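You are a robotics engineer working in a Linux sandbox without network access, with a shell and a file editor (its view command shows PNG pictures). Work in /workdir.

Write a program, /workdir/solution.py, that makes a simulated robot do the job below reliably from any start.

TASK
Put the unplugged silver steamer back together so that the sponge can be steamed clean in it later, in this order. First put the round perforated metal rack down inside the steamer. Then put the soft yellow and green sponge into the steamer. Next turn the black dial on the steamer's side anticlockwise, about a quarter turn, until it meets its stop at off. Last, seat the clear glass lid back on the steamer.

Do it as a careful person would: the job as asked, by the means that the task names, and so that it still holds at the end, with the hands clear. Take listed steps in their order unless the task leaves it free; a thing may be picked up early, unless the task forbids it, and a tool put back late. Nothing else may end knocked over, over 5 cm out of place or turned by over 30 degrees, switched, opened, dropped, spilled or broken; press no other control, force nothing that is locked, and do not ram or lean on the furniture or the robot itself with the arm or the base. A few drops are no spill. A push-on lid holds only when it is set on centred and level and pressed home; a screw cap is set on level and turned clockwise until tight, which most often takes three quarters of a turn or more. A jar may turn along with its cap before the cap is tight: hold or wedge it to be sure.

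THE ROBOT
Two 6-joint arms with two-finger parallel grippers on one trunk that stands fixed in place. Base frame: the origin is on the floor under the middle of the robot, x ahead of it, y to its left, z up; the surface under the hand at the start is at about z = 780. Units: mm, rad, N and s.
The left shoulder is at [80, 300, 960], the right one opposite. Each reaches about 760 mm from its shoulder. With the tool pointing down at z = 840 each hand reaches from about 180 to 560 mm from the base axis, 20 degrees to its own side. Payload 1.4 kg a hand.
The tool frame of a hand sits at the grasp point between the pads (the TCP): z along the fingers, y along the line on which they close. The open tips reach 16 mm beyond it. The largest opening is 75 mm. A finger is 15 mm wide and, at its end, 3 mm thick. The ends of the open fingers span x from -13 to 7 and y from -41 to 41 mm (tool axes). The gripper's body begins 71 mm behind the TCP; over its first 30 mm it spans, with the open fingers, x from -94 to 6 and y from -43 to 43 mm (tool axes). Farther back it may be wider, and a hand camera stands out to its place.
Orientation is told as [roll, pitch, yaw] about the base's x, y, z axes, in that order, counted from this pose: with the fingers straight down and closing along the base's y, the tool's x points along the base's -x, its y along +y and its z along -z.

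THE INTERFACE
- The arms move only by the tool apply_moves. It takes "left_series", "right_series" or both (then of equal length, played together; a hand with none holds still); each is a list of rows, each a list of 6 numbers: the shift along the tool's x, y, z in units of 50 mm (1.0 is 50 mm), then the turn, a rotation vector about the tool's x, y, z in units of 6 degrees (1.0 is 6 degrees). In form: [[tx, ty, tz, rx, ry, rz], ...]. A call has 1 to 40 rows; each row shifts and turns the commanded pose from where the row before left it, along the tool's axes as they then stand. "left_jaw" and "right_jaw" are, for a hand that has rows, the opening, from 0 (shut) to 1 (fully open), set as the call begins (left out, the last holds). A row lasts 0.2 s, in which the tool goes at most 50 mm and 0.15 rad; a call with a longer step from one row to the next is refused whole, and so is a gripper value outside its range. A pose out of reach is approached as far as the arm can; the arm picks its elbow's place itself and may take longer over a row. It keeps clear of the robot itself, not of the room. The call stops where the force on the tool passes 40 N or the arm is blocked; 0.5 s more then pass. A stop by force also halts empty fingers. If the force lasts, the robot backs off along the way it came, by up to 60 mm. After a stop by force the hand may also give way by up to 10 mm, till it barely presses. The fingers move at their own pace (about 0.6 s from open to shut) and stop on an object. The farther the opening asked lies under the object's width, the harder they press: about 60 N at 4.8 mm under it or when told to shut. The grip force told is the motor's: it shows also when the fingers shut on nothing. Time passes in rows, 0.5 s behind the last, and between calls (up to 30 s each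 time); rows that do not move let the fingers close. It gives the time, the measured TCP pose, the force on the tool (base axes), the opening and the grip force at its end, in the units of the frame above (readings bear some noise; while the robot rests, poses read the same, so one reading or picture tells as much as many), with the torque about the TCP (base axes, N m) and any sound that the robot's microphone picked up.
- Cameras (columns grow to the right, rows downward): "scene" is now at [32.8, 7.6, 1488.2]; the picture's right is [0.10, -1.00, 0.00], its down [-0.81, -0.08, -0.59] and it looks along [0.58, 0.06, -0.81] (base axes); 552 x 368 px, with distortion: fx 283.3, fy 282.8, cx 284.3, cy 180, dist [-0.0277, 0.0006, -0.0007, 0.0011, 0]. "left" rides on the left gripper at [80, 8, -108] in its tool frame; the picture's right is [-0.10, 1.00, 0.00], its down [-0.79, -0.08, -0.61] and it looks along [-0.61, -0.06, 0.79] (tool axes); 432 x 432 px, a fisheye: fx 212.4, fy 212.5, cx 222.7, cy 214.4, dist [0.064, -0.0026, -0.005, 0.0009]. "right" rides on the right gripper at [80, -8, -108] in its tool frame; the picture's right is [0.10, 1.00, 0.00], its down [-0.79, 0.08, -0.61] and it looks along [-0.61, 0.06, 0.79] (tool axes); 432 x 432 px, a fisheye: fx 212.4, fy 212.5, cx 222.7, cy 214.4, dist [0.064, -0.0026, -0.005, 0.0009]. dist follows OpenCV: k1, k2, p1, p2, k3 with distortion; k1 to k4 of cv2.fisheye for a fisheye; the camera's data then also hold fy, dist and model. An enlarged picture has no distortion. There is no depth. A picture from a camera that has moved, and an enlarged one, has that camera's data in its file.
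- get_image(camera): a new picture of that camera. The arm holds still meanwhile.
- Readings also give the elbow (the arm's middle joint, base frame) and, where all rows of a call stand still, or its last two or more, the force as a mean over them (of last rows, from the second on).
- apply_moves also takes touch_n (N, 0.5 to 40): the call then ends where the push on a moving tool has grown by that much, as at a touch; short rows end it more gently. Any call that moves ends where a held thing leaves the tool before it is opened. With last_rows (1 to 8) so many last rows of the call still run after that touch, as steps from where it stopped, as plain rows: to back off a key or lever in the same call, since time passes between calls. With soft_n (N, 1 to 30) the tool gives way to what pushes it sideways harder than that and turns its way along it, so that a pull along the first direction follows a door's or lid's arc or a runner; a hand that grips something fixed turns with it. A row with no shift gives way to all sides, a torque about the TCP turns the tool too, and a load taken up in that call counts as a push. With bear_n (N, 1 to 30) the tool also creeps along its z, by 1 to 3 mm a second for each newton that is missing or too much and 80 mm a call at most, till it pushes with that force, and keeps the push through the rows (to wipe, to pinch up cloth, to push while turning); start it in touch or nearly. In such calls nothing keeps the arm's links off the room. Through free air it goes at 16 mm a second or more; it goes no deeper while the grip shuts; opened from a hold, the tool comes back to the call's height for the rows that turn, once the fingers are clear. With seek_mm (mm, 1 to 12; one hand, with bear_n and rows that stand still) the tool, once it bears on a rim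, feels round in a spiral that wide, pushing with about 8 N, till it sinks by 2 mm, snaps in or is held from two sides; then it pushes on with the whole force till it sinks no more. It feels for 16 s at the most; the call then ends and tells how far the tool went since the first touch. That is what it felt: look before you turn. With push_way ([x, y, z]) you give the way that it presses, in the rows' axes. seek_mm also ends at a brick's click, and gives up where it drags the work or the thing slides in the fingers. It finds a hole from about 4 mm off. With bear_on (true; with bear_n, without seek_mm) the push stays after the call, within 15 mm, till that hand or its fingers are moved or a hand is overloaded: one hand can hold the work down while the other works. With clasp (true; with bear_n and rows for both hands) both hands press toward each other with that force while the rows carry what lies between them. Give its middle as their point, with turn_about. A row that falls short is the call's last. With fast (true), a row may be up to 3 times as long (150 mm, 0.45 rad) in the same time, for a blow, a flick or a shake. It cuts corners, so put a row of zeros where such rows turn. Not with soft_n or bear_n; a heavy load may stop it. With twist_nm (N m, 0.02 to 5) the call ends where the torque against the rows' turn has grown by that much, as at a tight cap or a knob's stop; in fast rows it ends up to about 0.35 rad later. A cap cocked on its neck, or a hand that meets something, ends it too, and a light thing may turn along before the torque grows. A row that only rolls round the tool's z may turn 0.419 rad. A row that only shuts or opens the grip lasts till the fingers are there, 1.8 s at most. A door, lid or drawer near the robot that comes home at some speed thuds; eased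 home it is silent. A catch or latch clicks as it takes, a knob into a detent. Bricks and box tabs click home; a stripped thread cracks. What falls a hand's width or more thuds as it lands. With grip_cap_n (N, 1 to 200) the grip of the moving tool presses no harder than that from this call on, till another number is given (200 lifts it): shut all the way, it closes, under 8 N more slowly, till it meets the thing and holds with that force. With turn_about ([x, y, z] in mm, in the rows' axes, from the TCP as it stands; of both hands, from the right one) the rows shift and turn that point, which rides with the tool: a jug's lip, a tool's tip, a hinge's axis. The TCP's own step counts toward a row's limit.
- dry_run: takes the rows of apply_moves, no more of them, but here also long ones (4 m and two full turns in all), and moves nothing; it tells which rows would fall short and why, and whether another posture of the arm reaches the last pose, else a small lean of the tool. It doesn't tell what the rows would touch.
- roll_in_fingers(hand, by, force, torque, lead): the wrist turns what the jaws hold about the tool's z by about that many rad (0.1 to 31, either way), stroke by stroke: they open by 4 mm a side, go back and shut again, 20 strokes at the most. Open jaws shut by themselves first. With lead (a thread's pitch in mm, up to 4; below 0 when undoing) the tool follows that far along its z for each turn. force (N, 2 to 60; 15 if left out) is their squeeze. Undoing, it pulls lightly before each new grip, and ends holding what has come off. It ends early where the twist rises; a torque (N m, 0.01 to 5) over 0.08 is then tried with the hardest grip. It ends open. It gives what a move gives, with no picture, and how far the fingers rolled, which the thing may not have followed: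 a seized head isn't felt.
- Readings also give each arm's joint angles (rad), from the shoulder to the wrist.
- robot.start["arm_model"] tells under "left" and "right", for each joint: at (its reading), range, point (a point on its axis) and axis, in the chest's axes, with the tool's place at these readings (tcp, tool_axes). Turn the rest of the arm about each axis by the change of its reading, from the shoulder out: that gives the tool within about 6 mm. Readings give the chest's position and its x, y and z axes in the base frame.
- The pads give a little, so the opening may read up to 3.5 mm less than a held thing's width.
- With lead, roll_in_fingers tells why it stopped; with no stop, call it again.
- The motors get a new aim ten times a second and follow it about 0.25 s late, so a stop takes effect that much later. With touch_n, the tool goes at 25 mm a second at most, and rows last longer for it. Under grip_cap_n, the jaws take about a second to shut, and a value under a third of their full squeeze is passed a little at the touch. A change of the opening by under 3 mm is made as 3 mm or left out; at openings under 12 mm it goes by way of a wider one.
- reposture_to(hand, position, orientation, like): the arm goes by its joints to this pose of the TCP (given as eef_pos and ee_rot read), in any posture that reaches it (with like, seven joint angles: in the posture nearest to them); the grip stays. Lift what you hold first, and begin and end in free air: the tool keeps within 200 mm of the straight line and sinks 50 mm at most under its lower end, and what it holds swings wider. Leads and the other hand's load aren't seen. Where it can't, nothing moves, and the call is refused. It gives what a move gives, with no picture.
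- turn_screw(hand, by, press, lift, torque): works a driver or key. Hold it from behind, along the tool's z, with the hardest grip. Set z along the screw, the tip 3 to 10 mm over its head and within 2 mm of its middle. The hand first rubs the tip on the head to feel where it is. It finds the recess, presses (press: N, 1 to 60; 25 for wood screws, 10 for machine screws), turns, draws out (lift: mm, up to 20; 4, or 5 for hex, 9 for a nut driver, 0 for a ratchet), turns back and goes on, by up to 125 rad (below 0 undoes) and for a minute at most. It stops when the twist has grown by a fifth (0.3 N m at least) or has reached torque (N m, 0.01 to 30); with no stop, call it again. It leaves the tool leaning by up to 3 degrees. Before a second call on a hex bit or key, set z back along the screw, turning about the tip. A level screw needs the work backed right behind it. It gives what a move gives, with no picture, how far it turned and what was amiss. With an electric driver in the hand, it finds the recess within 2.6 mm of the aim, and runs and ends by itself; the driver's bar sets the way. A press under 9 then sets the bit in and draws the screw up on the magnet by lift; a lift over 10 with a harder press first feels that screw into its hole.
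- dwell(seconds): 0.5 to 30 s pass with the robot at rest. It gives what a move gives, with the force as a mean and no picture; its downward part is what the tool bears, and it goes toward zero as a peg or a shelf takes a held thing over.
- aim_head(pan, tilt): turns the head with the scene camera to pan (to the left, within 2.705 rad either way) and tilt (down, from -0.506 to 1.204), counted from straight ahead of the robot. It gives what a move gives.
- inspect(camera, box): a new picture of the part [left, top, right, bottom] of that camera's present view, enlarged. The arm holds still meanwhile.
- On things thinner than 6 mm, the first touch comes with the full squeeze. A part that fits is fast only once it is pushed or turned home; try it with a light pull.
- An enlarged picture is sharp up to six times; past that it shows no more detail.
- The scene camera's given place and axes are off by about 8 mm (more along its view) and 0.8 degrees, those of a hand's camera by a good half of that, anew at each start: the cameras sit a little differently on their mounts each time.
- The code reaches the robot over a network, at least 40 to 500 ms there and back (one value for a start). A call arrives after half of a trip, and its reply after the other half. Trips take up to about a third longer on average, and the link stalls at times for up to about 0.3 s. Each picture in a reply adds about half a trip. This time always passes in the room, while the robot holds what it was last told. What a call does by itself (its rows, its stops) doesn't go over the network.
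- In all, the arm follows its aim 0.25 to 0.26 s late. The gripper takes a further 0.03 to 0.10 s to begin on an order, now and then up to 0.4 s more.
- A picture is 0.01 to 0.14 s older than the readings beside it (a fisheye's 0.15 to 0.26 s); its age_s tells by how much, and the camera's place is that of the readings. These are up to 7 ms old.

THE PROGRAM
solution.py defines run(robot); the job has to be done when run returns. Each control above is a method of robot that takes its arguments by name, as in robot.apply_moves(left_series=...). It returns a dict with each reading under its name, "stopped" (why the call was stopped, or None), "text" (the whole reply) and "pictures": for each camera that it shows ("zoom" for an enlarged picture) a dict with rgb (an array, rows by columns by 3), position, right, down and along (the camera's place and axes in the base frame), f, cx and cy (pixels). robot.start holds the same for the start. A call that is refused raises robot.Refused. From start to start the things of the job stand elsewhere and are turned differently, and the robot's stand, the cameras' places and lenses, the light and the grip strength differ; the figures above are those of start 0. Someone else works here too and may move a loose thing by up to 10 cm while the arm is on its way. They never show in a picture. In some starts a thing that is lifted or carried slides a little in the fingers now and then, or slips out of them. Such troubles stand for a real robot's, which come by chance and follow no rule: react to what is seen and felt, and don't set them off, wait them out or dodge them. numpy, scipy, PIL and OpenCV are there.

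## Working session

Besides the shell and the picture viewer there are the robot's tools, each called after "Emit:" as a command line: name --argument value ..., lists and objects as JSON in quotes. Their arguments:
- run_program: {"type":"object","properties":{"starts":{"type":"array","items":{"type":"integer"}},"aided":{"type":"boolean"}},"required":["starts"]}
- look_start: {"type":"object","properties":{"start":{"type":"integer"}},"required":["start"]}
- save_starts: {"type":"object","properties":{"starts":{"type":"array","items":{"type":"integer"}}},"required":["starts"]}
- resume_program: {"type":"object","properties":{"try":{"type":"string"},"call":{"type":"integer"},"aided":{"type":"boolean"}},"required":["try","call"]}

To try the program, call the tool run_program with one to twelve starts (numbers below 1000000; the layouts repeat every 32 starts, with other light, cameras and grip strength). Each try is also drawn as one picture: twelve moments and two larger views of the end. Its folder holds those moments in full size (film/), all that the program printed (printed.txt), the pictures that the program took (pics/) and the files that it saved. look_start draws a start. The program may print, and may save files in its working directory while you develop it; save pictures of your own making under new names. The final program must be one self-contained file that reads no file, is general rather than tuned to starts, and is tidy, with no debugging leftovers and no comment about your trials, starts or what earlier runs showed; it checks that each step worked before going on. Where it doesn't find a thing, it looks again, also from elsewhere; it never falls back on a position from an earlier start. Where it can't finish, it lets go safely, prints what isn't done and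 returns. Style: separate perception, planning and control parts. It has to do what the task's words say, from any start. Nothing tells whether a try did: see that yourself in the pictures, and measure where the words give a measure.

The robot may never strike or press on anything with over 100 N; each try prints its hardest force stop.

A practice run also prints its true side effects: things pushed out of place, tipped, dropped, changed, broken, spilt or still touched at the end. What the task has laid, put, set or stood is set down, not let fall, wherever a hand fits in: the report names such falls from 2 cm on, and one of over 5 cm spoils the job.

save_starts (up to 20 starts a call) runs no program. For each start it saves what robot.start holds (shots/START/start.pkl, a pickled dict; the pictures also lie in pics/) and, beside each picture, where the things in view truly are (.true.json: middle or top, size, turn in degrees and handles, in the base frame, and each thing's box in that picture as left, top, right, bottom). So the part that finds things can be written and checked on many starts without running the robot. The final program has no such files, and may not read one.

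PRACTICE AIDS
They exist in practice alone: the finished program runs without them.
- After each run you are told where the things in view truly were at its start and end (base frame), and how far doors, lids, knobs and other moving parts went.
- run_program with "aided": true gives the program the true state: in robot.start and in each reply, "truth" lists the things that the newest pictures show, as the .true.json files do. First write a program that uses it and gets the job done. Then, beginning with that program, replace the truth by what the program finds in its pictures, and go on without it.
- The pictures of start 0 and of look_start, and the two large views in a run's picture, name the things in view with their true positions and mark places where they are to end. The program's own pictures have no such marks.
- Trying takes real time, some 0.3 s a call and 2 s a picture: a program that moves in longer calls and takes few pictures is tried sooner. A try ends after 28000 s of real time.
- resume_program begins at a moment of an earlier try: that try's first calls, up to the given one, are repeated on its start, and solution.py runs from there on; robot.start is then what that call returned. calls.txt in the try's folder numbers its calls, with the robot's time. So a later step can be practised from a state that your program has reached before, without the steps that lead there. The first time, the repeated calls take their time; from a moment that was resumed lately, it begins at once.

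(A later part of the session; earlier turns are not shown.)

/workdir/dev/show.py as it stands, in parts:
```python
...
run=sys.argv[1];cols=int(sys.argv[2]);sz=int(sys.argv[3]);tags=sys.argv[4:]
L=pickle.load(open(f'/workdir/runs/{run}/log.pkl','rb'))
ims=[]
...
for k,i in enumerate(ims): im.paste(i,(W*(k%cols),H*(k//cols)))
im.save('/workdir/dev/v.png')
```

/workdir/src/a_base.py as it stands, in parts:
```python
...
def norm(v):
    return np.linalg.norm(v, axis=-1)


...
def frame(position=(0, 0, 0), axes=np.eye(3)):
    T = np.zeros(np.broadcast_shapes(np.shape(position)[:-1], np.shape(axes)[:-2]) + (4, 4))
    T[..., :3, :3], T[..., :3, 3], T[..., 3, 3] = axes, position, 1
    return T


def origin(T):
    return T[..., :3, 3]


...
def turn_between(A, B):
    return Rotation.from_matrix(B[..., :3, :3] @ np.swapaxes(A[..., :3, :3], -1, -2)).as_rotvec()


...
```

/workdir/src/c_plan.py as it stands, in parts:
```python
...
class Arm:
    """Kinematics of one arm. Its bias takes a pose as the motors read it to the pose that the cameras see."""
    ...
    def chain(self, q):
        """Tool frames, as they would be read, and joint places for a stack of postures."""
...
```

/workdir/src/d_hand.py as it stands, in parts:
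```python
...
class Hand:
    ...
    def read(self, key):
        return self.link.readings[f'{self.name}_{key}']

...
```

Emit:
run_program --starts '[0,1,2,3,5,7,8,13,17,25,28,29]' --aided true

```text
start 0: the program ran to its end; ended at 87 s after 26 calls; force stops 0; side effects: none; picture: runs/011_start0/film.png
truly, at the start (base frame, mm): steaming rack middle [671.0, -267.0, 810.0], turned -23.0 degrees; food steamer middle [607.0, 17.0, 900.0], turned -8.0 degrees; sponge middle [418.0, -193.0, 796.0]; food steamer heat dial middle [591.0, -97.0, 832.0], turned to 120.0 degrees (shut 210.0, open 0.0); food steamer lid middle [428.0, 296.0, 811.0], turned 19.0 degrees
truly, at the end (base frame, mm): steaming rack middle [671.0, -267.0, 810.0], turned -23.0 degrees; food steamer middle [607.0, 17.0, 900.0], turned -8.0 degrees; sponge middle [418.0, -193.0, 796.0]; food steamer heat dial middle [591.0, -97.0, 832.0], turned to 120.0 degrees (shut 210.0, open 0.0); food steamer lid middle [428.0, 296.0, 811.0], turned 19.0 degrees; food steamer cord middle [782.0, 68.0, 791.0]; food steamer plug middle [821.0, -80.0, 801.0], turned 90.0 degrees
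truly, parts that move: food steamer heat dial turns from 210 (shut) to 0 (open) degrees: 120 at the start, 120 to 120 on the way, 120 at the end
  1 l run [ 236  626 1009][63 61  1] lag [-3  1  1] 0.8 lead [0 0 0 0 0 0] F [2 4 2] op 75.0
  2 r run [ 234 -626 1009][-62  60  -1] lag [-1  0  1] 0.6 lead [0 0 0 0 0 0] F [ 3 -6  4] op 75.0
   !! 4 None [('taken', '')]
   !! 5 None [('2.93 times; it has an f, cx and cy of its own', '')]
   !! 6 None [('7.30 times; it has an f, cx and cy of its own', '')]
   !! 7 None [('4.72 times; it has an f, cx and cy of its own', '')]
   !! 8 None [('7.42 times; it has an f, cx and cy of its own', '')]
misfit 4.910899034313965e-11
  9 r look [ 418 -195  873][104  85 177] lag [ 0  2 -2] 0.4 lead [0 0 0 0 0 0] F [-7 -1 -1] op 75.0
   !! 10 None [('taken', '')]
misfit 2.00943639663805e-10
  11 r look [ 565 -307  908][ 3 15 90] lag [-2  4 -3] 0.5 lead [0 0 0 0 0 0] F [ 2 -1  1] op 39.9
  12 r settle [ 562 -301  905][ 3 15 90] lag [ 1 -2  0] 0.2 lead [ 0  0  1 -1  0  0] F [0 0 2] op 39.9
   !! 13 None [('taken', '')]
19.186770120075636
  15 r look [ 555   23 1060][   8   53 -142] lag [-3 -4 -2] 1.1 lead [ 0  0  1 -1  0  0] F [2 3 0] op 0.0
  16 r settle [ 551   19 1037][   5   56 -146] lag [ 2  0 21] 2.7 lead [ 0 -3  6 -3  0 -1] F [-2 -2 -3] op 0.0
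   !! 17 None [('taken', '')]
misfit 1.5536132973703988e-10
  18 r look [ 521 -138  852][34 19 69] lag [22  4 -2] 1.0 lead [ 0 -3  6 -3  0 -1] F [ 1 -1  4] op 30.0
  19 r settle [ 540 -133  851][34 18 70] lag [ 3 -1  0] 0.3 lead [ 0  1  0 -1  0  0] F [-4  0  2] op 30.0
   !! 20 None [('taken', '')]
   !! 21 None [('1.82 times; it has an f, cx and cy of its own', '')]
  22 r run [ 239 -625 1000][-60  61   2] lag [-5 -2 10] 1.3 lead [ 0  1  0 -1  0  0] F [ 1  2 -4] op 30.0
misfit 9.36277157097439e-11
  23 l look [378 300 881][-1 33  0] lag [ 0 -3  1] 0.6 lead [0 0 0 0 0 0] F [2 0 2] op 75.0
   !! 24 None [('taken', '')]
16.580216598015543
  25 l look [ 556   11 1059][ -1  57 147] lag [ 0  0 -2] 0.7 lead [0 0 0 0 0 0] F [-2  2  0] op 0.0
   !! 26 None [('taken', '')]

start 1: the program ran to its end; ended at 89 s after 24 calls; force stops 0; side effects: none; picture: runs/011_start1/film.png
truly, at the start (base frame, mm): steaming rack middle [475.0, -319.0, 810.0], turned 173.0 degrees; food steamer middle [415.0, -40.0, 900.0], turned -8.0 degrees; sponge middle [307.0, -412.0, 796.0]; food steamer heat dial middle [399.0, -154.0, 832.0], turned to 120.0 degrees (shut 210.0, open 0.0); food steamer lid middle [475.0, 238.0, 811.0], turned 2.0 degrees; food steamer cord middle [617.0, -12.0, 788.0]; food steamer plug middle [723.0, -130.0, 801.0], turned 91.0 degrees; net mat middle [697.0, -592.0, 782.0], its own corners [[848.0, -730.0, 783.0], [851.0, -457.0, 781.0], [562.0, -439.0, 781.0], [543.0, -727.0, 782.0]], 100% lying open
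truly, at the end (base frame, mm): steaming rack middle [475.0, -319.0, 810.0], turned 173.0 degrees; food steamer middle [415.0, -40.0, 900.0], turned -8.0 degrees; sponge middle [307.0, -412.0, 796.0]; food steamer heat dial middle [399.0, -154.0, 832.0], turned to 120.0 degrees (shut 210.0, open 0.0); food steamer lid middle [475.0, 238.0, 811.0], turned 2.0 degrees; food steamer cord middle [617.0, -12.0, 788.0]; food steamer plug middle [723.0, -130.0, 801.0], turned 91.0 degrees
truly, parts that move: food steamer heat dial turns from 210 (shut) to 0 (open) degrees: 120 at the start, 120 to 120 on the way, 120 at the end
  1 l run [ 232  627 1011][62 61  0] lag [ 2 -1 -1] 0.7 lead [0 0 0 0 0 0] F [2 2 0] op 75.1
  2 r run [ 234 -626 1006][-62  60   0] lag [ 0 -1  4] 0.5 lead [0 0 0 0 0 0] F [ 1  2 -1] op 75.1
   !! 4 None [('taken', '')]
   !! 5 None [('2.40 times; it has an f, cx and cy of its own', '')]
   !! 6 None [('6.27 times; it has an f, cx and cy of its own', '')]
   !! 7 None [('4.66 times; it has an f, cx and cy of its own', '')]
   !! 8 None [('7.44 times; it has an f, cx and cy of its own', '')]
misfit 6.769530092042202e-13
  9 r look [ 311 -413  874][-177   86 -178] lag [-4  1 -3] 1.1 lead [0 0 0 0 0 0] F [1 0 2] op 75.1
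   !! 10 None [('taken', '')]
misfit 11.566439123316165
  11 r look [ 367 -348  906][ 3 22 91] lag [0 2 0] 0.5 lead [0 0 0 0 0 0] F [ 1 -1  2] op 40.0
   !! 12 None [('taken', '')]
1.161080942777555
  14 r look [ 376  -33 1079][  -6   69 -170] lag [ 2  0 -1] 0.7 lead [0 0 0 0 0 0] F [-4 -7 -5] op 0.0
   !! 15 None [('taken', '')]
misfit 1.7811426419397485
  17 r look [ 356 -190  850][35 18 70] lag [-5 -1  0] 0.5 lead [0 0 0 0 0 0] F [1 0 4] op 30.1
   !! 18 None [('taken', '')]
   !! 19 None [('1.82 times; it has an f, cx and cy of its own', '')]
  20 r run [ 236 -626 1004][-61  61   1] lag [-2 -1  6] 0.9 lead [0 0 0 0 0 0] F [ 3 -4  2] op 30.1
misfit 8.050367653908004e-11
  21 l look [425 248 886][-9 32  0] lag [ 0 -3 -4] 0.3 lead [0 0 0 0 0 0] F [1 1 3] op 75.1
   !! 22 None [('taken', '')]
3.710995181242728
  23 l look [ 376  -40 1074][ -4  67 165] lag [ 0 -1 -2] 0.9 lead [0 0 0 0 0 0] F [ 0  3 -1] op 0.0
   !! 24 None [('taken', '')]

start 2: the program ran to its end; ended at 81 s after 26 calls; force stops 0; side effects: none; picture: runs/011_start2/film.png
truly, at the start (base frame, mm): steaming rack middle [653.0, -278.0, 810.0], turned -110.0 degrees; food steamer middle [648.0, -15.0, 900.0], turned -86.0 degrees; sponge middle [390.0, -214.0, 796.0]; food steamer heat dial middle [533.0, -23.0, 832.0], turned to 120.0 degrees (shut 210.0, open 0.0); food steamer lid middle [419.0, 298.0, 811.0], turned 168.0 degrees
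truly, at the end (base frame, mm): steaming rack middle [653.0, -278.0, 810.0], turned -110.0 degrees; food steamer middle [648.0, -15.0, 900.0], turned -86.0 degrees; sponge middle [390.0, -214.0, 796.0]; food steamer heat dial middle [533.0, -23.0, 832.0], turned to 120.0 degrees (shut 210.0, open 0.0); food steamer lid middle [419.0, 298.0, 811.0], turned 168.0 degrees; raw flower cracker middle [909.0, 128.0, 786.0]
truly, parts that move: food steamer heat dial turns from 210 (shut) to 0 (open) degrees: 120 at the start, 120 to 120 on the way, 120 at the end
  1 l run [ 234  627 1008][62 61  0] lag [0 0 2] 0.6 lead [0 0 0 0 0 0] F [2 3 1] op 75.0
  2 r run [ 234 -626 1008][-62  61   0] lag [0 0 2] 0.8 lead [0 0 0 0 0 0] F [ 4 -4  2] op 75.0
   !! 4 None [('taken', '')]
   !! 5 None [('3.60 times; it has an f, cx and cy of its own', '')]
   !! 6 None [('8.55 times; it has an f, cx and cy of its own', '')]
   !! 7 None [('5.59 times; it has an f, cx and cy of its own', '')]
   !! 8 None [('8.84 times; it has an f, cx and cy of its own', '')]
misfit 1.1510349852730582e-11
  9 r look [ 390 -212  874][ -99   86 -174] lag [ 0 -2 -3] 1.2 lead [0 0 0 0 0 0] F [-2 -1  1] op 75.0
   !! 10 None [('taken', '')]
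misfit 2.0900501605455727e-10
  11 r look [ 546 -311  909][ 2 15 90] lag [-1 -1 -4] 0.6 lead [0 0 0 0 0 0] F [0 0 5] op 40.1
   !! 12 None [('taken', '')]
22.66472679591679
  14 r look [ 589  -11 1062][   7   51 -137] lag [ 0  0 -4] 0.8 lead [0 0 0 0 0 0] F [6 4 2] op 0.0
   !! 15 None [('taken', '')]
misfit 1.9776565370301814e-10
  17 r look [477 -47 855][27 18 70] lag [ 0 -2 -5] 0.7 lead [0 0 0 0 0 0] F [-2  1  4] op 30.0
  18 r settle [478 -50 851][27 18 70] lag [0 1 0] 0.2 lead [ 0  1  0 -1  0  0] F [0 0 2] op 30.0
   !! 19 None [('taken', '')]
   !! 20 None [('1.82 times; it has an f, cx and cy of its own', '')]
  21 r run [ 235 -629  999][-62  61   1] lag [-1  3 11] 1.4 lead [ 0  1  0 -1  0  0] F [ 1 -1 -1] op 30.0
misfit 8.993813486604766e-11
  22 l look [369 300 881][ 0 32  0] lag [-1 -2  1] 0.6 lead [0 0 0 0 0 0] F [2 0 0] op 75.0
   !! 23 None [('taken', '')]
24.891222512982086
  24 l look [ 587  -13 1065][-12  49 134] lag [ 0 -1 -6] 1.2 lead [0 0 0 0 0 0] F [0 2 1] op 0.0
  25 l settle [ 587  -15 1061][-11  49 136] lag [ 0  0 -1] 0.2 lead [ 0  1 -1  1  1  0] F [-6  6 -3] op 0.0
   !! 26 None [('taken', '')]

start 3: the program ran to its end; ended at 82 s after 25 calls; force stops 0; side effects: none; picture: runs/011_start3/film.png
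truly, at the start (base frame, mm): steaming rack middle [512.0, -278.0, 810.0], turned -6.0 degrees; food steamer middle [503.0, 0.0, 900.0], turned -90.0 degrees; sponge middle [310.0, -330.0, 796.0]; food steamer heat dial middle [388.0, 0.0, 832.0], turned to 120.0 degrees (shut 210.0, open 0.0); food steamer lid middle [479.0, 284.0, 811.0], turned -105.0 degrees; net mat middle [647.0, -542.0, 782.0], its own corners [[798.0, -680.0, 783.0], [801.0, -407.0, 781.0], [512.0, -389.0, 781.0], [493.0, -677.0, 782.0]], 100% lying open; raw flower cracker middle [778.0, 220.0, 786.0]; raw flower cracker middle [759.0, 128.0, 786.0]; food steamer cord middle [715.0, 27.0, 793.0]; net mat middle [713.0, -600.0, 784.0], its own corners [[866.0, -735.0, 783.0], [848.0, -448.0, 782.0], [574.0, -452.0, 782.0], [566.0, -738.0, 785.0]], 100% lying open
truly, at the end (base frame, mm): steaming rack middle [512.0, -278.0, 810.0], turned -6.0 degrees; food steamer middle [503.0, 0.0, 900.0], turned -90.0 degrees; sponge middle [310.0, -330.0, 796.0]; food steamer heat dial middle [388.0, 0.0, 832.0], turned to 120.0 degrees (shut 210.0, open 0.0); food steamer lid middle [479.0, 284.0, 811.0], turned -105.0 degrees; food steamer cord middle [715.0, 27.0, 793.0]; raw flower cracker middle [759.0, 128.0, 786.0]
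truly, parts that move: food steamer heat dial turns from 210 (shut) to 0 (open) degrees: 120 at the start, 120 to 120 on the way, 120 at the end
  1 l run [ 234  627 1008][63 61  0] lag [0 0 2] 0.8 lead [0 0 0 0 0 0] F [2 2 2] op 75.0
  2 r run [ 234 -627 1008][-62  60   0] lag [0 0 2] 0.6 lead [0 0 0 0 0 0] F [ 3 -7  4] op 75.0
   !! 4 None [('taken', '')]
   !! 5 None [('2.90 times; it has an f, cx and cy of its own', '')]
   !! 6 None [('7.11 times; it has an f, cx and cy of its own', '')]
   !! 7 None [('5.28 times; it has an f, cx and cy of its own', '')]
   !! 8 None [('8.07 times; it has an f, cx and cy of its own', '')]
misfit 1.5225340348854082e-12
  9 r look [ 312 -332  874][132  86 174] lag [-2  2 -3] 1.0 lead [0 0 0 0 0 0] F [ 1 -1  1] op 75.0
   !! 10 None [('taken', '')]
misfit 2.9190753935441565e-10
  11 r look [ 405 -316  906][ 2 15 90] lag [-1  3 -1] 0.6 lead [0 0 0 0 0 0] F [ 0 -2  1] op 40.0
   !! 12 None [('taken', '')]
6.826353216747625
  14 r look [ 464    6 1071][  -2   63 -160] lag [-1  1 -4] 0.8 lead [0 0 0 0 0 0] F [5 5 5] op 0.0
   !! 15 None [('taken', '')]
misfit 2.835503453814635e-10
   !! 17 None [('right hand out of reach, approached as far as the arm can', "row 7 (row 7: the arm would meet the robot's body; short by 10.0 mm and 0.052 rad)")]
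  17 r look [311 128 900][44 17 41] lag [0 0 0] 0.0 lead [0 0 0 0 0 0] F [ 0  1 -2] op 29.9
   !! 18 None [('taken', '')]
   !! 19 None [('1.82 times; it has an f, cx and cy of its own', '')]
  21 r run [ 228 -627 1006][-64  61  -2] lag [6 1 4] 1.3 lead [0 0 0 0 0 0] F [ 2 -3  0] op 29.9
misfit 8.379253173454161e-11
  22 l look [430 288 886][-2 32  0] lag [-2 -2 -4] 0.5 lead [0 0 0 0 0 0] F [0 1 4] op 75.0
   !! 23 None [('taken', '')]
6.837632594143963
  24 l look [ 463   -6 1070][  2  64 160] lag [ 0 -1 -3] 0.9 lead [0 0 0 0 0 0] F [0 0 1] op 0.0
   !! 25 None [('taken', '')]

start 5: the program ran to its end; ended at 87 s after 25 calls; force stops 0; side effects: none; picture: runs/011_start5/film.png
truly, at the start (base frame, mm): steaming rack middle [626.0, -222.0, 810.0], turned -30.0 degrees; food steamer middle [489.0, 51.0, 900.0], turned -14.0 degrees; sponge middle [434.0, -249.0, 796.0]; food steamer heat dial middle [462.0, -61.0, 832.0], turned to 120.0 degrees (shut 210.0, open 0.0); food steamer lid middle [386.0, 353.0, 811.0], turned -156.0 degrees; food steamer cord middle [696.0, 100.0, 789.0]; net mat middle [747.0, -492.0, 782.0], its own corners [[898.0, -630.0, 783.0], [901.0, -357.0, 781.0], [612.0, -339.0, 781.0], [593.0, -627.0, 782.0]], 100% lying open
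truly, at the end (base frame, mm): steaming rack middle [626.0, -222.0, 810.0], turned -30.0 degrees; food steamer middle [489.0, 51.0, 900.0], turned -14.0 degrees; sponge middle [434.0, -249.0, 796.0]; food steamer heat dial middle [462.0, -61.0, 832.0], turned to 120.0 degrees (shut 210.0, open 0.0); food steamer lid middle [386.0, 353.0, 811.0], turned -156.0 degrees; food steamer cord middle [696.0, 100.0, 789.0]; food steamer plug middle [773.0, -30.0, 801.0], turned 90.0 degrees
truly, parts that move: food steamer heat dial turns from 210 (shut) to 0 (open) degrees: 120 at the start, 120 to 120 on the way, 120 at the end
  1 l run [ 234  626 1009][62 60  0] lag [0 0 1] 0.5 lead [0 0 0 0 0 0] F [2 5 3] op 74.9
  2 r run [ 237 -625 1008][-61  61   0] lag [-3 -2  2] 0.9 lead [0 0 0 0 0 0] F [ 3 -4  1] op 74.9
   !! 4 None [('taken', '')]
   !! 5 None [('2.56 times; it has an f, cx and cy of its own', '')]
   !! 6 None [('6.69 times; it has an f, cx and cy of its own', '')]
   !! 7 None [('4.60 times; it has an f, cx and cy of its own', '')]
   !! 8 None [('7.40 times; it has an f, cx and cy of its own', '')]
misfit 3.504473844206778e-13
  9 r look [ 432 -249  874][166  86 179] lag [ 2  0 -3] 0.6 lead [0 0 0 0 0 0] F [-6  0  0] op 74.9
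   !! 10 None [('taken', '')]
misfit 2.2009516188475601e-10
  11 r look [ 521 -266  910][ 8 15 90] lag [ 0 -1 -5] 0.6 lead [0 0 0 0 0 0] F [1 1 3] op 39.9
   !! 12 None [('taken', '')]
8.538875550814753
  14 r look [ 448   52 1068][   5   62 -158] lag [-1  2 -4] 0.9 lead [0 0 0 0 0 0] F [ 0  0 -2] op 0.0
   !! 15 None [('taken', '')]
misfit 2.4004802357011595e-10
  17 r look [415 -98 856][34 18 70] lag [-2  1 -5] 0.5 lead [0 0 0 0 0 0] F [ 1 -1  3] op 30.0
  18 r settle [413 -98 850][34 18 70] lag [0 0 1] 0.3 lead [ 0  1  0 -1  0  0] F [ 0 -2  2] op 30.0
   !! 19 None [('taken', '')]
   !! 20 None [('1.82 times; it has an f, cx and cy of its own', '')]
  21 r run [ 239 -629  996][-60  61   2] lag [-6  2 14] 1.5 lead [ 0  1  0 -1  0  0] F [ 0  1 -3] op 30.0
misfit 9.360523648356384e-11
  22 l look [336 347 882][ 9 32  0] lag [-1 -2  0] 0.5 lead [0 0 0 0 0 0] F [4 4 0] op 74.9
   !! 23 None [('taken', '')]
3.987293054188818
  24 l look [ 451   42 1075][  8  66 164] lag [ 0 -2 -3] 1.2 lead [0 0 0 0 0 0] F [-5  6 -6] op 0.0
   !! 25 None [('taken', '')]

start 7: the program ran to its end; ended at 84 s after 27 calls; force stops 0; side effects: none; picture: runs/011_start7/film.png
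truly, at the start (base frame, mm): steaming rack middle [547.0, -332.0, 810.0], turned -7.0 degrees; food steamer middle [420.0, -73.0, 900.0], turned -8.0 degrees; sponge middle [352.0, -373.0, 796.0]; food steamer heat dial middle [405.0, -187.0, 832.0], turned to 120.0 degrees (shut 210.0, open 0.0); food steamer lid middle [405.0, 206.0, 811.0], turned -39.0 degrees; food steamer cord middle [624.0, -18.0, 789.0]
truly, at the end (base frame, mm): steaming rack middle [547.0, -332.0, 810.0], turned -7.0 degrees; food steamer middle [420.0, -73.0, 900.0], turned -8.0 degrees; sponge middle [352.0, -373.0, 796.0]; food steamer heat dial middle [405.0, -187.0, 832.0], turned to 120.0 degrees (shut 210.0, open 0.0); food steamer lid middle [405.0, 206.0, 811.0], turned -39.0 degrees; food steamer cord middle [624.0, -18.0, 789.0]; food steamer plug middle [722.0, -130.0, 801.0], turned 90.0 degrees
truly, parts that move: food steamer heat dial turns from 210 (shut) to 0 (open) degrees: 120 at the start, 120 to 120 on the way, 120 at the end
  1 l run [ 235  627 1007][62 61  0] lag [-1  0  3] 0.7 lead [0 0 0 0 0 0] F [4 5 3] op 75.0
  2 r run [ 235 -626 1008][-62  61   0] lag [-1  0  2] 0.8 lead [0 0 0 0 0 0] F [0 0 0] op 75.0
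   !! 4 None [('taken', '')]
   !! 5 None [('2.70 times; it has an f, cx and cy of its own', '')]
   !! 6 None [('7.37 times; it has an f, cx and cy of its own', '')]
   !! 7 None [('4.96 times; it has an f, cx and cy of its own', '')]
   !! 8 None [('8.31 times; it has an f, cx and cy of its own', '')]
misfit 9.054855706315944e-12
  9 r look [ 355 -376  874][175  86 178] lag [-3  3 -3] 1.3 lead [0 0 0 0 0 0] F [ 1 -1  2] op 75.0
  10 r settle [ 351 -373  872][176  85 179] lag [ 1  0 -1] 0.2 lead [1 0 0 0 0 0] F [ 0 -1  1] op 75.0
   !! 11 None [('taken', '')]
misfit 3.8765801813449296e-10
  12 r look [ 435 -353  898][-4 16 90] lag [ 0 -2  7] 1.1 lead [1 0 0 0 0 0] F [ 1 -1  1] op 40.0
  13 r settle [ 435 -352  903][-3 15 90] lag [ 0 -2  2] 0.4 lead [ 0 -1  0  1 -1  0] F [ 2  1 -7] op 40.0
   !! 14 None [('taken', '')]
0.6255531993642587
  16 r look [ 381  -68 1081][  -9   70 -170] lag [ 3  4 -2] 1.2 lead [ 0 -1  0  1 -1  0] F [-3 -5 -4] op 0.0
  17 r settle [ 383  -65 1078][ -12   69 -173] lag [1 1 1] 0.4 lead [0 0 0 0 0 0] F [-3 -5 -4] op 0.0
   !! 18 None [('taken', '')]
misfit 3.4129680976319293e-10
  20 r look [ 358 -223  848][34 18 70] lag [-2 -1  3] 0.5 lead [0 0 0 0 0 0] F [2 0 6] op 30.0
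   !! 21 None [('taken', '')]
   !! 22 None [('1.82 times; it has an f, cx and cy of its own', '')]
  23 r run [ 236 -625 1002][-61  61   1] lag [-2 -2  8] 1.3 lead [0 0 0 0 0 0] F [ 0  0 -2] op 30.0
misfit 8.919879376402522e-11
  24 l look [356 219 883][-15  32   0] lag [ 0  1 -1] 0.3 lead [0 0 0 0 0 0] F [ 5 -2  0] op 75.0
   !! 25 None [('taken', '')]
5.537478738038125
  26 l look [ 381  -70 1073][ -9  65 162] lag [-1 -2 -4] 0.9 lead [0 0 0 0 0 0] F [-4 10 -6] op 0.0
   !! 27 None [('taken', '')]

start 8: the program ran to its end; ended at 78 s after 25 calls; force stops 0; side effects: none; picture: runs/011_start8/film.png
truly, at the start (base frame, mm): steaming rack middle [575.0, -337.0, 810.0], turned 82.0 degrees; food steamer middle [468.0, -57.0, 900.0], turned -91.0 degrees; sponge middle [418.0, -398.0, 796.0]; food steamer heat dial middle [353.0, -56.0, 832.0], turned to 120.0 degrees (shut 210.0, open 0.0); food steamer lid middle [408.0, 250.0, 811.0], turned 0.0 degrees; net mat middle [697.0, -592.0, 782.0], its own corners [[848.0, -730.0, 783.0], [851.0, -457.0, 781.0], [562.0, -439.0, 781.0], [543.0, -727.0, 782.0]], 100% lying open
truly, at the end (base frame, mm): steaming rack middle [575.0, -337.0, 810.0], turned 82.0 degrees; food steamer middle [468.0, -57.0, 900.0], turned -91.0 degrees; sponge middle [418.0, -398.0, 796.0]; food steamer heat dial middle [353.0, -56.0, 832.0], turned to 120.0 degrees (shut 210.0, open 0.0); food steamer lid middle [408.0, 250.0, 811.0], turned 0.0 degrees; food steamer plug middle [720.0, -130.0, 801.0], turned 90.0 degrees; food steamer cord middle [738.0, -42.0, 793.0]
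truly, parts that move: food steamer heat dial turns from 210 (shut) to 0 (open) degrees: 120 at the start, 120 to 120 on the way, 120 at the end
  1 l run [ 235  627 1009][62 61  0] lag [-1 -1  1] 0.7 lead [0 0 0 0 0 0] F [0 0 0] op 75.0
  2 r run [ 235 -626 1008][-62  60   0] lag [-1  0  2] 0.8 lead [0 0 0 0 0 0] F [ 2 -4  2] op 75.0
   !! 4 None [('taken', '')]
   !! 5 None [('2.44 times; it has an f, cx and cy of its own', '')]
   !! 6 None [('6.57 times; it has an f, cx and cy of its own', '')]
   !! 7 None [('4.32 times; it has an f, cx and cy of its own', '')]
   !! 8 None [('7.62 times; it has an f, cx and cy of its own', '')]
misfit 4.693861318243702e-12
  9 r look [ 418 -397  874][-115   86 -175] lag [ 0 -1 -3] 0.8 lead [0 0 0 0 0 0] F [-2  0  0] op 75.0
   !! 10 None [('taken', '')]
misfit 3.626979408076694e-10
  11 r look [ 465 -360  906][-4 15 89] lag [-1  1 -1] 0.6 lead [0 0 0 0 0 0] F [2 1 0] op 40.0
   !! 12 None [('taken', '')]
2.7606993289006745
  14 r look [ 432  -47 1076][ -10   67 -167] lag [-1  0 -1] 0.7 lead [0 0 0 0 0 0] F [-4 -6 -4] op 0.0
   !! 15 None [('taken', '')]
misfit 12.731386816765557
   !! 17 None [('right hand out of reach, approached as far as the arm can', "row 10 (row 10: the arm would meet the robot's body; short by 4.0 mm and 0.017 rad)")]
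  17 r look [278  59 879][35 29 37] lag [0 0 0] 0.0 lead [0 0 0 0 0 0] F [ 1  5 -1] op 29.9
   !! 18 None [('taken', '')]
   !! 19 None [('1.82 times; it has an f, cx and cy of its own', '')]
  21 r run [ 225 -628 1005][-62  60   1] lag [9 1 5] 1.2 lead [0 0 0 0 0 0] F [-2  5 -3] op 29.9
misfit 8.996073357069453e-11
  22 l look [359 259 881][-8 32  0] lag [-1 -1  1] 0.6 lead [0 0 0 0 0 0] F [4 1 0] op 75.0
   !! 23 None [('taken', '')]
7.446476031315409
  24 l look [ 427  -58 1068][ -5  63 159] lag [ 0 -1 -2] 0.7 lead [0 0 0 0 0 0] F [-4  7 -4] op 0.0
   !! 25 None [('taken', '')]

start 13: the program ran to its end; ended at 88 s after 28 calls; force stops 0; side effects: none; picture: runs/011_start13/film.png
truly, at the start (base frame, mm): steaming rack middle [597.0, -358.0, 810.0], turned 84.0 degrees; food steamer middle [445.0, -47.0, 900.0], turned -142.0 degrees; sponge middle [321.0, -351.0, 796.0]; food steamer heat dial middle [375.0, 44.0, 832.0], turned to 120.0 degrees (shut 210.0, open 0.0); food steamer lid middle [374.0, 239.0, 811.0], turned -89.0 degrees; net mat middle [697.0, -592.0, 782.0], its own corners [[848.0, -730.0, 783.0], [851.0, -457.0, 781.0], [562.0, -439.0, 781.0], [543.0, -727.0, 782.0]], 100% lying open
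truly, at the end (base frame, mm): steaming rack middle [597.0, -358.0, 810.0], turned 84.0 degrees; food steamer middle [445.0, -47.0, 900.0], turned -142.0 degrees; sponge middle [321.0, -351.0, 796.0]; food steamer heat dial middle [375.0, 44.0, 832.0], turned to 120.0 degrees (shut 210.0, open 0.0); food steamer lid middle [374.0, 239.0, 811.0], turned -89.0 degrees; food steamer cord middle [683.0, -83.0, 792.0]; food steamer plug middle [721.0, -130.0, 801.0], turned 90.0 degrees
truly, parts that move: food steamer heat dial turns from 210 (shut) to 0 (open) degrees: 120 at the start, 120 to 120 on the way, 120 at the end
  1 l run [ 236  626 1009][62 61  1] lag [-2  1  1] 0.8 lead [0 0 0 0 0 0] F [3 4 3] op 75.1
  2 r run [ 235 -627 1009][-62  61   0] lag [-1  1  1] 0.7 lead [0 0 0 0 0 0] F [ 4 -4  2] op 75.1
   !! 4 None [('taken', '')]
   !! 5 None [('2.36 times; it has an f, cx and cy of its own', '')]
   !! 6 None [('6.63 times; it has an f, cx and cy of its own', '')]
   !! 7 None [('4.18 times; it has an f, cx and cy of its own', '')]
   !! 8 None [('7.01 times; it has an f, cx and cy of its own', '')]
misfit 1.3573388737323458e-11
  9 r look [ 326 -353  874][158  86 177] lag [-4  2 -3] 1.2 lead [0 0 0 0 0 0] F [-3  1  2] op 75.1
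  10 r settle [ 321 -351  871][160  85 180] lag [0 0 0] 0.1 lead [0 0 0 0 0 0] F [ 1 -3  1] op 75.1
   !! 11 None [('taken', '')]
misfit 3.472072384996325e-10
  12 r look [ 484 -376  900][-6 16 90] lag [1 0 5] 1.0 lead [0 0 0 0 0 0] F [ 1 -1  3] op 40.0
   !! 13 None [('taken', '')]
2.039789696848704
  15 r look [ 404  -40 1072][ -10   69 -170] lag [4 2 4] 1.0 lead [0 0 0 0 0 0] F [-3 -5 -5] op 0.0
  16 r settle [ 408  -38 1077][ -10   68 -170] lag [ 0 -1 -1] 0.4 lead [ 0  1 -1  0  1 -1] F [-5 -7 -6] op 0.0
   !! 17 None [('taken', '')]
  18 r run [ 235 -628 1006][-63  61  -3] lag [-1  2  4] 2.0 lead [ 0  1 -1  0  1 -1] F [ 1 -2  2] op 0.0
misfit 2.8101358378738583e-10
  19 l look [322  74 852][-29  18  69] lag [-1  1 -1] 0.6 lead [0 0 0 0 0 0] F [1 2 6] op 30.7
   !! 20 None [('taken', '')]
   !! 21 None [('1.82 times; it has an f, cx and cy of its own', '')]
  22 r run [ 234 -628 1006][-64  61  -3] lag [-1  2  4] 1.9 lead [ 0  1 -1  0  1 -1] F [ 2 -2  1] op 0.0
misfit 9.542772757835286e-11
  23 l look [328 247 885][-11  31   1] lag [-4  2 -4] 1.0 lead [0 0 0 0 0 0] F [ 2 -2  1] op 74.7
  24 l settle [322 250 881][-11  32   0] lag [ 2 -1  1] 0.3 lead [-1 -1  0  1 -1  0] F [ 0 -1 -2] op 74.7
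   !! 25 None [('taken', '')]
5.506881381253548
  26 l look [ 407  -41 1071][ -4  66 162] lag [-2 -8 -2] 1.7 lead [-1 -1  0  1 -1  0] F [-6 11 -6] op 0.0
  27 l settle [ 404  -48 1068][ -2  65 165] lag [ 1 -1  1] 0.7 lead [0 0 0 0 0 0] F [-4  8 -4] op 0.0
   !! 28 None [('taken', '')]

start 17: the program ran to its end; ended at 80 s after 24 calls; force stops 0; side effects: none; picture: runs/011_start17/film.png
truly, at the start (base frame, mm): steaming rack middle [662.0, -306.0, 810.0], turned 3.0 degrees; food steamer middle [607.0, 11.0, 900.0], turned -90.0 degrees; sponge middle [509.0, -347.0, 796.0]; food steamer heat dial middle [492.0, 11.0, 832.0], turned to 120.0 degrees (shut 210.0, open 0.0); food steamer lid middle [494.0, 290.0, 811.0], turned 172.0 degrees
truly, at the end (base frame, mm): steaming rack middle [662.0, -306.0, 810.0], turned 3.0 degrees; food steamer middle [607.0, 11.0, 900.0], turned -90.0 degrees; sponge middle [509.0, -347.0, 796.0]; food steamer heat dial middle [492.0, 11.0, 832.0], turned to 120.0 degrees (shut 210.0, open 0.0); food steamer lid middle [494.0, 290.0, 811.0], turned 172.0 degrees
truly, parts that move: food steamer heat dial turns from 210 (shut) to 0 (open) degrees: 120 at the start, 120 to 120 on the way, 120 at the end
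  1 l run [ 233  627 1008][62 61  1] lag [0 0 2] 0.7 lead [0 0 0 0 0 0] F [3 3 1] op 74.9
  2 r run [ 235 -625 1008][-62  61   0] lag [-1 -2  2] 1.0 lead [0 0 0 0 0 0] F [ 4 -6  2] op 74.9
   !! 4 None [('taken', '')]
   !! 5 None [('3.24 times; it has an f, cx and cy of its own', '')]
   !! 6 None [('8.03 times; it has an f, cx and cy of its own', '')]
   !! 7 None [('5.44 times; it has an f, cx and cy of its own', '')]
   !! 8 None [('9.23 times; it has an f, cx and cy of its own', '')]
misfit 1.3618205958144325e-11
  9 r look [ 510 -347  875][-129   86 -175] lag [-1  0 -4] 1.0 lead [0 0 0 0 0 0] F [-5  0  1] op 74.9
   !! 10 None [('taken', '')]
misfit 2.044397830355427e-10
  11 r look [ 554 -334  909][-1 14 89] lag [-2  0 -4] 0.8 lead [0 0 0 0 0 0] F [ 1 -1  0] op 39.9
   !! 12 None [('taken', '')]
18.735958057144984
  14 r look [ 554   14 1053][   6   55 -144] lag [-1 -1  5] 0.6 lead [0 0 0 0 0 0] F [8 7 3] op 0.0
   !! 15 None [('taken', '')]
misfit 2.1422096486911722e-10
  17 r look [435  -8 854][23 18 70] lag [ 0 -4 -3] 0.8 lead [0 0 0 0 0 0] F [1 1 1] op 30.0
   !! 18 None [('taken', '')]
   !! 19 None [('1.82 times; it has an f, cx and cy of its own', '')]
  20 r run [ 238 -627 1007][-61  60   0] lag [-4  1  3] 0.3 lead [0 0 0 0 0 0] F [ 5 -4  3] op 30.0
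misfit 7.829061488589046e-11
  21 l look [445 293 885][-1 32  0] lag [-2 -2 -3] 0.4 lead [0 0 0 0 0 0] F [0 1 3] op 74.9
   !! 22 None [('taken', '')]
17.04863225932138
  23 l look [ 555    7 1061][ -2  56 146] lag [ 1 -1 -4] 0.7 lead [0 0 0 0 0 0] F [-5  4 -1] op 0.0
   !! 24 None [('taken', '')]

start 25: the program ran to its end; ended at 82 s after 25 calls; force stops 0; side effects: none; picture: runs/011_start25/film.png
truly, at the start (base frame, mm): steaming rack middle [527.0, -284.0, 810.0], turned 59.0 degrees; food steamer middle [503.0, 0.0, 900.0], turned -90.0 degrees; sponge middle [304.0, -359.0, 796.0]; food steamer heat dial middle [388.0, 0.0, 832.0], turned to 120.0 degrees (shut 210.0, open 0.0); food steamer lid middle [260.0, 238.0, 811.0], turned 84.0 degrees; net mat middle [647.0, -542.0, 782.0], its own corners [[798.0, -680.0, 783.0], [801.0, -407.0, 781.0], [512.0, -389.0, 781.0], [493.0, -677.0, 782.0]], 100% lying open; raw flower cracker middle [778.0, 220.0, 786.0]; raw flower cracker middle [759.0, 128.0, 786.0]; food steamer cord middle [715.0, 27.0, 793.0]; net mat middle [713.0, -600.0, 784.0], its own corners [[866.0, -735.0, 783.0], [848.0, -448.0, 782.0], [574.0, -452.0, 782.0], [566.0, -738.0, 785.0]], 100% lying open; net mat middle [723.0, -630.0, 782.0], its own corners [[865.0, -776.0, 782.0], [856.0, -474.0, 782.0], [594.0, -471.0, 781.0], [590.0, -785.0, 782.0]], 100% lying open
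truly, at the end (base frame, mm): steaming rack middle [527.0, -284.0, 810.0], turned 59.0 degrees; food steamer middle [503.0, 0.0, 900.0], turned -90.0 degrees; sponge middle [304.0, -359.0, 796.0]; food steamer heat dial middle [388.0, 0.0, 832.0], turned to 120.0 degrees (shut 210.0, open 0.0); food steamer lid middle [260.0, 238.0, 811.0], turned 84.0 degrees; food steamer cord middle [715.0, 27.0, 793.0]; raw flower cracker middle [759.0, 128.0, 786.0]
truly, parts that move: food steamer heat dial turns from 210 (shut) to 0 (open) degrees: 120 at the start, 120 to 120 on the way, 120 at the end
  1 l run [ 235  628 1009][63 60  1] lag [-1 -1  1] 0.5 lead [0 0 0 0 0 0] F [5 5 4] op 75.0
  2 r run [ 235 -627 1008][-62  61   0] lag [-1  1  2] 0.8 lead [0 0 0 0 0 0] F [ 4 -5  3] op 75.0
   !! 4 None [('taken', '')]
   !! 5 None [('2.75 times; it has an f, cx and cy of its own', '')]
   !! 6 None [('6.83 times; it has an f, cx and cy of its own', '')]
   !! 7 None [('4.40 times; it has an f, cx and cy of its own', '')]
   !! 8 None [('7.81 times; it has an f, cx and cy of its own', '')]
misfit 1.2443760220884494e-10
  9 r look [ 306 -361  873][ 85  85 175] lag [-2  2 -2] 0.6 lead [0 0 0 0 0 0] F [ 1 -2  2] op 75.0
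   !! 10 None [('taken', '')]
misfit 3.8492969257641304e-10
  11 r look [ 419 -320  906][ 1 15 89] lag [-1  2 -1] 0.8 lead [0 0 0 0 0 0] F [ 0 -1  3] op 40.0
   !! 12 None [('taken', '')]
6.838142878005765
  14 r look [ 462    7 1070][  -1   64 -159] lag [ 1  0 -3] 1.1 lead [0 0 0 0 0 0] F [-3 -3 -1] op 0.0
   !! 15 None [('taken', '')]
misfit 4.322686360020666e-10
   !! 17 None [('right hand out of reach, approached as far as the arm can', "row 7 (row 7: the arm would meet the robot's body; short by 11.0 mm and 0.052 rad)")]
  17 r look [309 130 900][44 17 41] lag [0 0 0] 0.0 lead [0 0 0 0 0 0] F [-1  1  1] op 29.9
   !! 18 None [('taken', '')]
   !! 19 None [('1.82 times; it has an f, cx and cy of its own', '')]
  21 r run [ 230 -628 1005][-63  60  -1] lag [4 2 5] 0.9 lead [0 0 0 0 0 0] F [ 2 -3  0] op 29.9
misfit 7.746459310167505
   !! 22 None [('left hand out of reach, approached as far as the arm can', "row 13 (row 13: the arm would meet the robot's body; short by 19.0 mm and 0.07 rad)")]
  22 l look [255 353 983][15 47  0] lag [0 0 0] 0.0 lead [0 0 0 0 0 0] F [0 0 3] op 75.0
   !! 23 None [('taken', '')]
6.851374627474912
  24 l look [ 462   -7 1067][  2  64 160] lag [ 1  0 -1] 0.8 lead [0 0 0 0 0 0] F [ 5 -6  4] op 0.0
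   !! 25 None [('taken', '')]

start 28: the program ran to its end; ended at 70 s after 24 calls; force stops 0; side effects: none; picture: runs/011_start28/film.png
truly, at the start (base frame, mm): steaming rack middle [574.0, -294.0, 810.0], turned 91.0 degrees; food steamer middle [500.0, -27.0, 900.0], turned -83.0 degrees; sponge middle [280.0, -190.0, 796.0]; food steamer heat dial middle [385.0, -41.0, 832.0], turned to 120.0 degrees (shut 210.0, open 0.0); food steamer lid middle [546.0, 304.0, 811.0], turned 8.0 degrees; net mat middle [697.0, -542.0, 782.0], its own corners [[848.0, -680.0, 783.0], [851.0, -407.0, 781.0], [562.0, -389.0, 781.0], [543.0, -677.0, 782.0]], 100% lying open; raw flower cracker middle [828.0, 220.0, 786.0]
truly, at the end (base frame, mm): steaming rack middle [574.0, -294.0, 810.0], turned 91.0 degrees; food steamer middle [500.0, -27.0, 900.0], turned -83.0 degrees; food steamer heat dial middle [385.0, -41.0, 832.0], turned to 120.0 degrees (shut 210.0, open 0.0); food steamer lid middle [546.0, 304.0, 811.0], turned 8.0 degrees; food steamer cord middle [752.0, 12.0, 793.0]
truly, parts that move: food steamer heat dial turns from 210 (shut) to 0 (open) degrees: 120 at the start, 120 to 120 on the way, 120 at the end
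  1 l run [ 235  627 1008][62 61  0] lag [-1 -1  2] 0.9 lead [0 0 0 0 0 0] F [2 3 2] op 75.1
  2 r run [ 235 -627 1008][-62  60   0] lag [-2  0  2] 0.5 lead [0 0 0 0 0 0] F [ 4 -5  3] op 75.1
   !! 4 None [('taken', '')]
   !! 5 None [('3.15 times; it has an f, cx and cy of its own', '')]
   !! 6 None [('8.05 times; it has an f, cx and cy of its own', '')]
   !! 7 None [('6.04 times; it has an f, cx and cy of its own', '')]
   !! 8 None [('8.28 times; it has an f, cx and cy of its own', '')]
misfit 1.611990614188117e-10
  9 r look [ 284 -191  874][116  85 178] lag [-4  1 -3] 0.5 lead [0 0 0 0 0 0] F [ 3 -1  2] op 75.1
   !! 10 None [('taken', '')]
misfit 3.511597359830672e-10
  11 r look [ 466 -324  906][ 1 15 90] lag [-1 -2 -1] 0.3 lead [0 0 0 0 0 0] F [ 0  0 -2] op 40.0
   !! 12 None [('taken', '')]
5.504864936359777
  14 r look [ 461  -20 1073][  -5   65 -161] lag [ 0  2 -4] 1.0 lead [0 0 0 0 0 0] F [-6 -8 -7] op 0.0
   !! 15 None [('taken', '')]
misfit 2.5353391379118153
   !! 17 None [('right hand out of reach, approached as far as the arm can', "row 2 (row 2: the arm would meet the robot's body; short by 5.0 mm and 0.017 rad)")]
  17 r look [309  47 886][47 19 39] lag [0 0 0] 0.0 lead [0 0 0 0 0 0] F [-1  1  2] op 30.0
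   !! 18 None [('taken', '')]
   !! 19 None [('1.82 times; it has an f, cx and cy of its own', '')]
   !! 20 None [('right hand out of reach, approached as far as the arm can', "row 1 (row 1: the arm would meet the robot's body; short by 11.0 mm and 0.035 rad)")]
  20 r run [309  47 886][47 19 39] lag [0 0 0] 0.0 lead [0 0 0 0 0 0] F [-1  0  3] op 30.0
misfit 6.389649728869725e-11
  21 l look [497 304 884][ 0 32  0] lag [-2  0 -2] 0.5 lead [0 0 0 0 0 0] F [2 1 2] op 75.1
   !! 22 None [('taken', '')]
7.969036772605505
  23 l look [ 460  -32 1068][ -2  63 158] lag [-1  0 -3] 1.0 lead [0 0 0 0 0 0] F [-1  3  0] op 0.0
   !! 24 None [('taken', '')]

start 29: the program ran to its end; ended at 89 s after 28 calls; force stops 0; side effects: none; picture: runs/011_start29/film.png
truly, at the start (base frame, mm): steaming rack middle [689.0, -141.0, 810.0], turned 169.0 degrees; food steamer middle [653.0, 100.0, 900.0], turned -90.0 degrees; sponge middle [484.0, -241.0, 796.0]; food steamer heat dial middle [538.0, 100.0, 832.0], turned to 120.0 degrees (shut 210.0, open 0.0); food steamer lid middle [424.0, 396.0, 811.0], turned -60.0 degrees; net mat middle [797.0, -442.0, 782.0], its own corners [[948.0, -580.0, 783.0], [951.0, -307.0, 781.0], [662.0, -289.0, 781.0], [643.0, -577.0, 782.0]], 100% lying open
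truly, at the end (base frame, mm): steaming rack middle [689.0, -141.0, 810.0], turned 169.0 degrees; food steamer middle [653.0, 100.0, 900.0], turned -90.0 degrees; sponge middle [484.0, -241.0, 796.0]; food steamer heat dial middle [538.0, 100.0, 832.0], turned to 120.0 degrees (shut 210.0, open 0.0); food steamer lid middle [424.0, 396.0, 811.0], turned -60.0 degrees; raw flower cracker middle [909.0, 228.0, 786.0]
truly, parts that move: food steamer heat dial turns from 210 (shut) to 0 (open) degrees: 120 at the start, 120 to 120 on the way, 120 at the end
  1 l run [ 233  627 1007][62 61  0] lag [ 0 -1  3] 0.7 lead [0 0 0 0 0 0] F [3 3 2] op 75.0
  2 r run [ 234 -628 1009][-62  61  -1] lag [0 2 1] 0.8 lead [0 0 0 0 0 0] F [ 4 -4  2] op 75.0
   !! 4 None [('taken', '')]
   !! 5 None [('3.71 times; it has an f, cx and cy of its own', '')]
   !! 6 None [('8.73 times; it has an f, cx and cy of its own', '')]
   !! 7 None [('5.89 times; it has an f, cx and cy of its own', '')]
   !! 8 None [('9.63 times; it has an f, cx and cy of its own', '')]
misfit 8.38269815757636e-12
  9 r look [ 486 -241  876][-177   85  177] lag [-2  0 -5] 0.5 lead [0 0 0 0 0 0] F [-9 -2 -1] op 75.0
  10 r settle [ 485 -240  870][-174   85 -180] lag [-1 -1  1] 0.1 lead [ 0  0  1 -1  0  0] F [-4 -1  1] op 75.0
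   !! 11 None [('taken', '')]
misfit 1.835521580678257e-10
  12 r look [ 587 -196  906][14 15 90] lag [ 2 -1 -1] 0.3 lead [ 0  0  1 -1  0  0] F [0 1 3] op 40.0
   !! 13 None [('taken', '')]
32.97292373940698
  15 r look [ 584   87 1052][  24   43 -126] lag [-2 -1  9] 0.7 lead [ 0  0  1 -1  0  0] F [5 4 0] op 0.0
  16 r settle [ 582   86 1059][  25   43 -126] lag [0 1 1] 0.2 lead [ 0 -1  1  0  0  0] F [5 4 1] op 0.0
   !! 17 None [('taken', '')]
misfit 1.6422215941486428e-10
  19 r look [475  79 855][23 18 69] lag [ 5 -1 -4] 1.1 lead [ 0 -1  1  0  0  0] F [1 0 2] op 29.9
  20 r settle [479  76 850][23 18 70] lag [2 2 0] 0.4 lead [ 0  0  0 -1  0  0] F [-4 -3  3] op 29.9
   !! 21 None [('taken', '')]
   !! 22 None [('1.82 times; it has an f, cx and cy of its own', '')]
  23 r run [ 236 -631 1005][-63  60   0] lag [-2  5  5] 1.0 lead [ 0  0  0 -1  0  0] F [ 4 -6  3] op 29.9
misfit 8.633226789980985e-11
  24 l look [374 386 882][15 32  0] lag [ 0 -3  0] 0.5 lead [0 0 0 0 0 0] F [2 1 2] op 75.0
   !! 25 None [('taken', '')]
18.149256644867734
  26 l look [ 602   89 1048][  7  56 146] lag [-1 -2 10] 1.5 lead [0 0 0 0 0 0] F [ 4 -3  1] op 0.0
  27 l settle [ 602   87 1063][  5  54 144] lag [ 0  0 -5] 0.7 lead [ 0 -2  2 -1  0  0] F [ 7 -4  2] op 0.0
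   !! 28 None [('taken', '')]
```

```bash
cd /workdir/src; cat > ../dev/lib.py <<'E'
import sys,pickle,json,glob,os,numpy as np,cv2
def load(*parts):
    g={};exec(compile(''.join(open('/workdir/src/'+p).read() for p in parts),'src','exec'),g);return g
def pic(run,n):
    f=[f for f in glob.glob(f'/workdir/runs/{run}/pics/{n:03d}_*.png')][0]
    c=json.load(open(f[:-4]+'.json'));c['rgb']=cv2.imread(f)[...,::-1].copy();return c
def log(run): return pickle.load(open(f'/workdir/runs/{run}/log.pkl','rb'))
def start(s): return pickle.load(open(f'/workdir/shots/{s%32}/start.pkl','rb'))
def runs(p): return sorted((os.path.basename(r) for r in glob.glob(f'/workdir/runs/{p}_start*')),key=lambda r:int(r.split('start')[1]))
def sheet(ims,cols,size,out='/workdir/dev/v.png'):
    o=[]
    for t,i in ims:
        k=size/max(i.shape[:2]);i=cv2.resize(np.ascontiguousarray(i),None,fx=k,fy=k,interpolation=cv2.INTER_AREA if k<1 else cv2.INTER_CUBIC);cv2.putText(i,t,(3,12),0,.42,(255,255,0));o.append(i)
    H=max(i.shape[0] for i in o);W=max(i.shape[1] for i in o);S=np.zeros((H*((len(o)+cols-1)//cols),W*cols,3),'uint8')
    for k,i in enumerate(o): S[H*(k//cols):H*(k//cols)+i.shape[0],W*(k%cols):W*(k%cols)+i.shape[1]]=i
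    cv2.imwrite(out,S[...,::-1])
def gam(i,g=.7): return (255*(i/255)**g).astype('uint8')
np.set_printoptions(precision=1,suppress=True,linewidth=200)
E
cd ../dev; ls ../runs/011_start0/pics | tr '\n' ' '; python3 - <<'E'
from lib import *
g=load('a_base.py','c_plan.py');globals().update(g)
for r in runs('011')[:6]:
    s=int(r.split('start')[1]);L=log(r);A={h:Arm(start(s),h) for h in('left','right')}
    out=[]
    for e in L:
        if e['control']!='get_image' or e['args']['camera']=='scene': continue
        h=e['args']['camera'];R=e['readings'];T=frame(R[h+'_eef_pos'],Rotation.from_euler('xyz',R[h+'_ee_rot']).as_matrix()*[-1,1,-1])
        F=A[h].chain(np.array(R[h+'_joint angles'])[Arm.JOINTS][None])[0][0];out.append('%s%.1f'%(origin(F)-origin(T),np.degrees(norm(turn_between(F,T)))))
    print(s,*out)
print([(e['n'],e['tag']) for e in log('011_start0')])
E
```

```text
000_left.json 000_left.png 000_right.json 000_right.png 000_scene.json 000_scene.png 006_scene.json 006_scene.png 007_zoom.json 007_zoom.png 008_zoom.json 008_zoom.png 009_zoom.json 009_zoom.png 010_zoom.json 010_zoom.png 013_right.json 013_right.png 017_right.json 017_right.png 023_right.json 023_right.png 027_right.json 027_right.png 028_zoom.json 028_zoom.png 033_left.json 033_left.png 036_left.json 036_left.png 0 [-0.1 -0.1  0.6]0.1 [-0.2 -0.   0.2]0.0 [-0.1  0.1 -0.2]0.1 [-0.3  0.1  0.1]0.1 [ 0.  -0.1  0.4]0.1 [ 0.1 -0.1  0.4]0.1
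1 [-0.  -0.2 -0.4]0.1 [-0.3 -0.1 -0.1]0.1 [ 0.2 -0.3  0. ]0.1 [ 0.3 -0.1  0. ]0.1 [0.2 0.  0.1]0.1 [0.1 0.2 0.1]0.1
2 [0.5 0.2 0.2]0.1 [-0.1  0.1 -0.1]0.0 [ 0.6 -0.1  0.1]0.1 [ 0.2 -0.2  0.1]0.1 [0.3 0.3 0.1]0.0 [-0.  -0.6 -0.7]0.2
3 [ 0.2 -0.3 -0.2]0.1 [ 0.4 -0.4 -0.1]0.1 [-0.2  0.4 -0.5]0.1 [-0.1  0.1 -0.4]0.1 [ 0.1 -0.3  0.1]0.1 [ 0.1  0.1 -0.6]0.1
5 [0.3 0.  0.1]0.1 [0.3 0.5 0.4]0.1 [ 0.5 -0.1  0.4]0.1 [-0.3 -0.  -0.1]0.1 [-0.3  0.1 -0.1]0.1 [-0.1 -0.3 -0.1]0.1
7 [ 0.1 -0.2 -0.1]0.1 [0.4 0.4 0.6]0.2 [0.1 0.4 0.4]0.1 [-0. -0. -0.]0.1 [0.7 0.4 0.8]0.1 [-0.3 -0.4 -0.3]0.1
[(4, 'all'), (5, 'steamer'), (6, 'rack'), (7, 'lid'), (8, 'sponge'), (10, 'hsponge'), (13, 'hrack'), (17, 'hpot'), (20, 'hdial'), (21, 'hdialz'), (24, 'hlid'), (26, 'hpot')]
```

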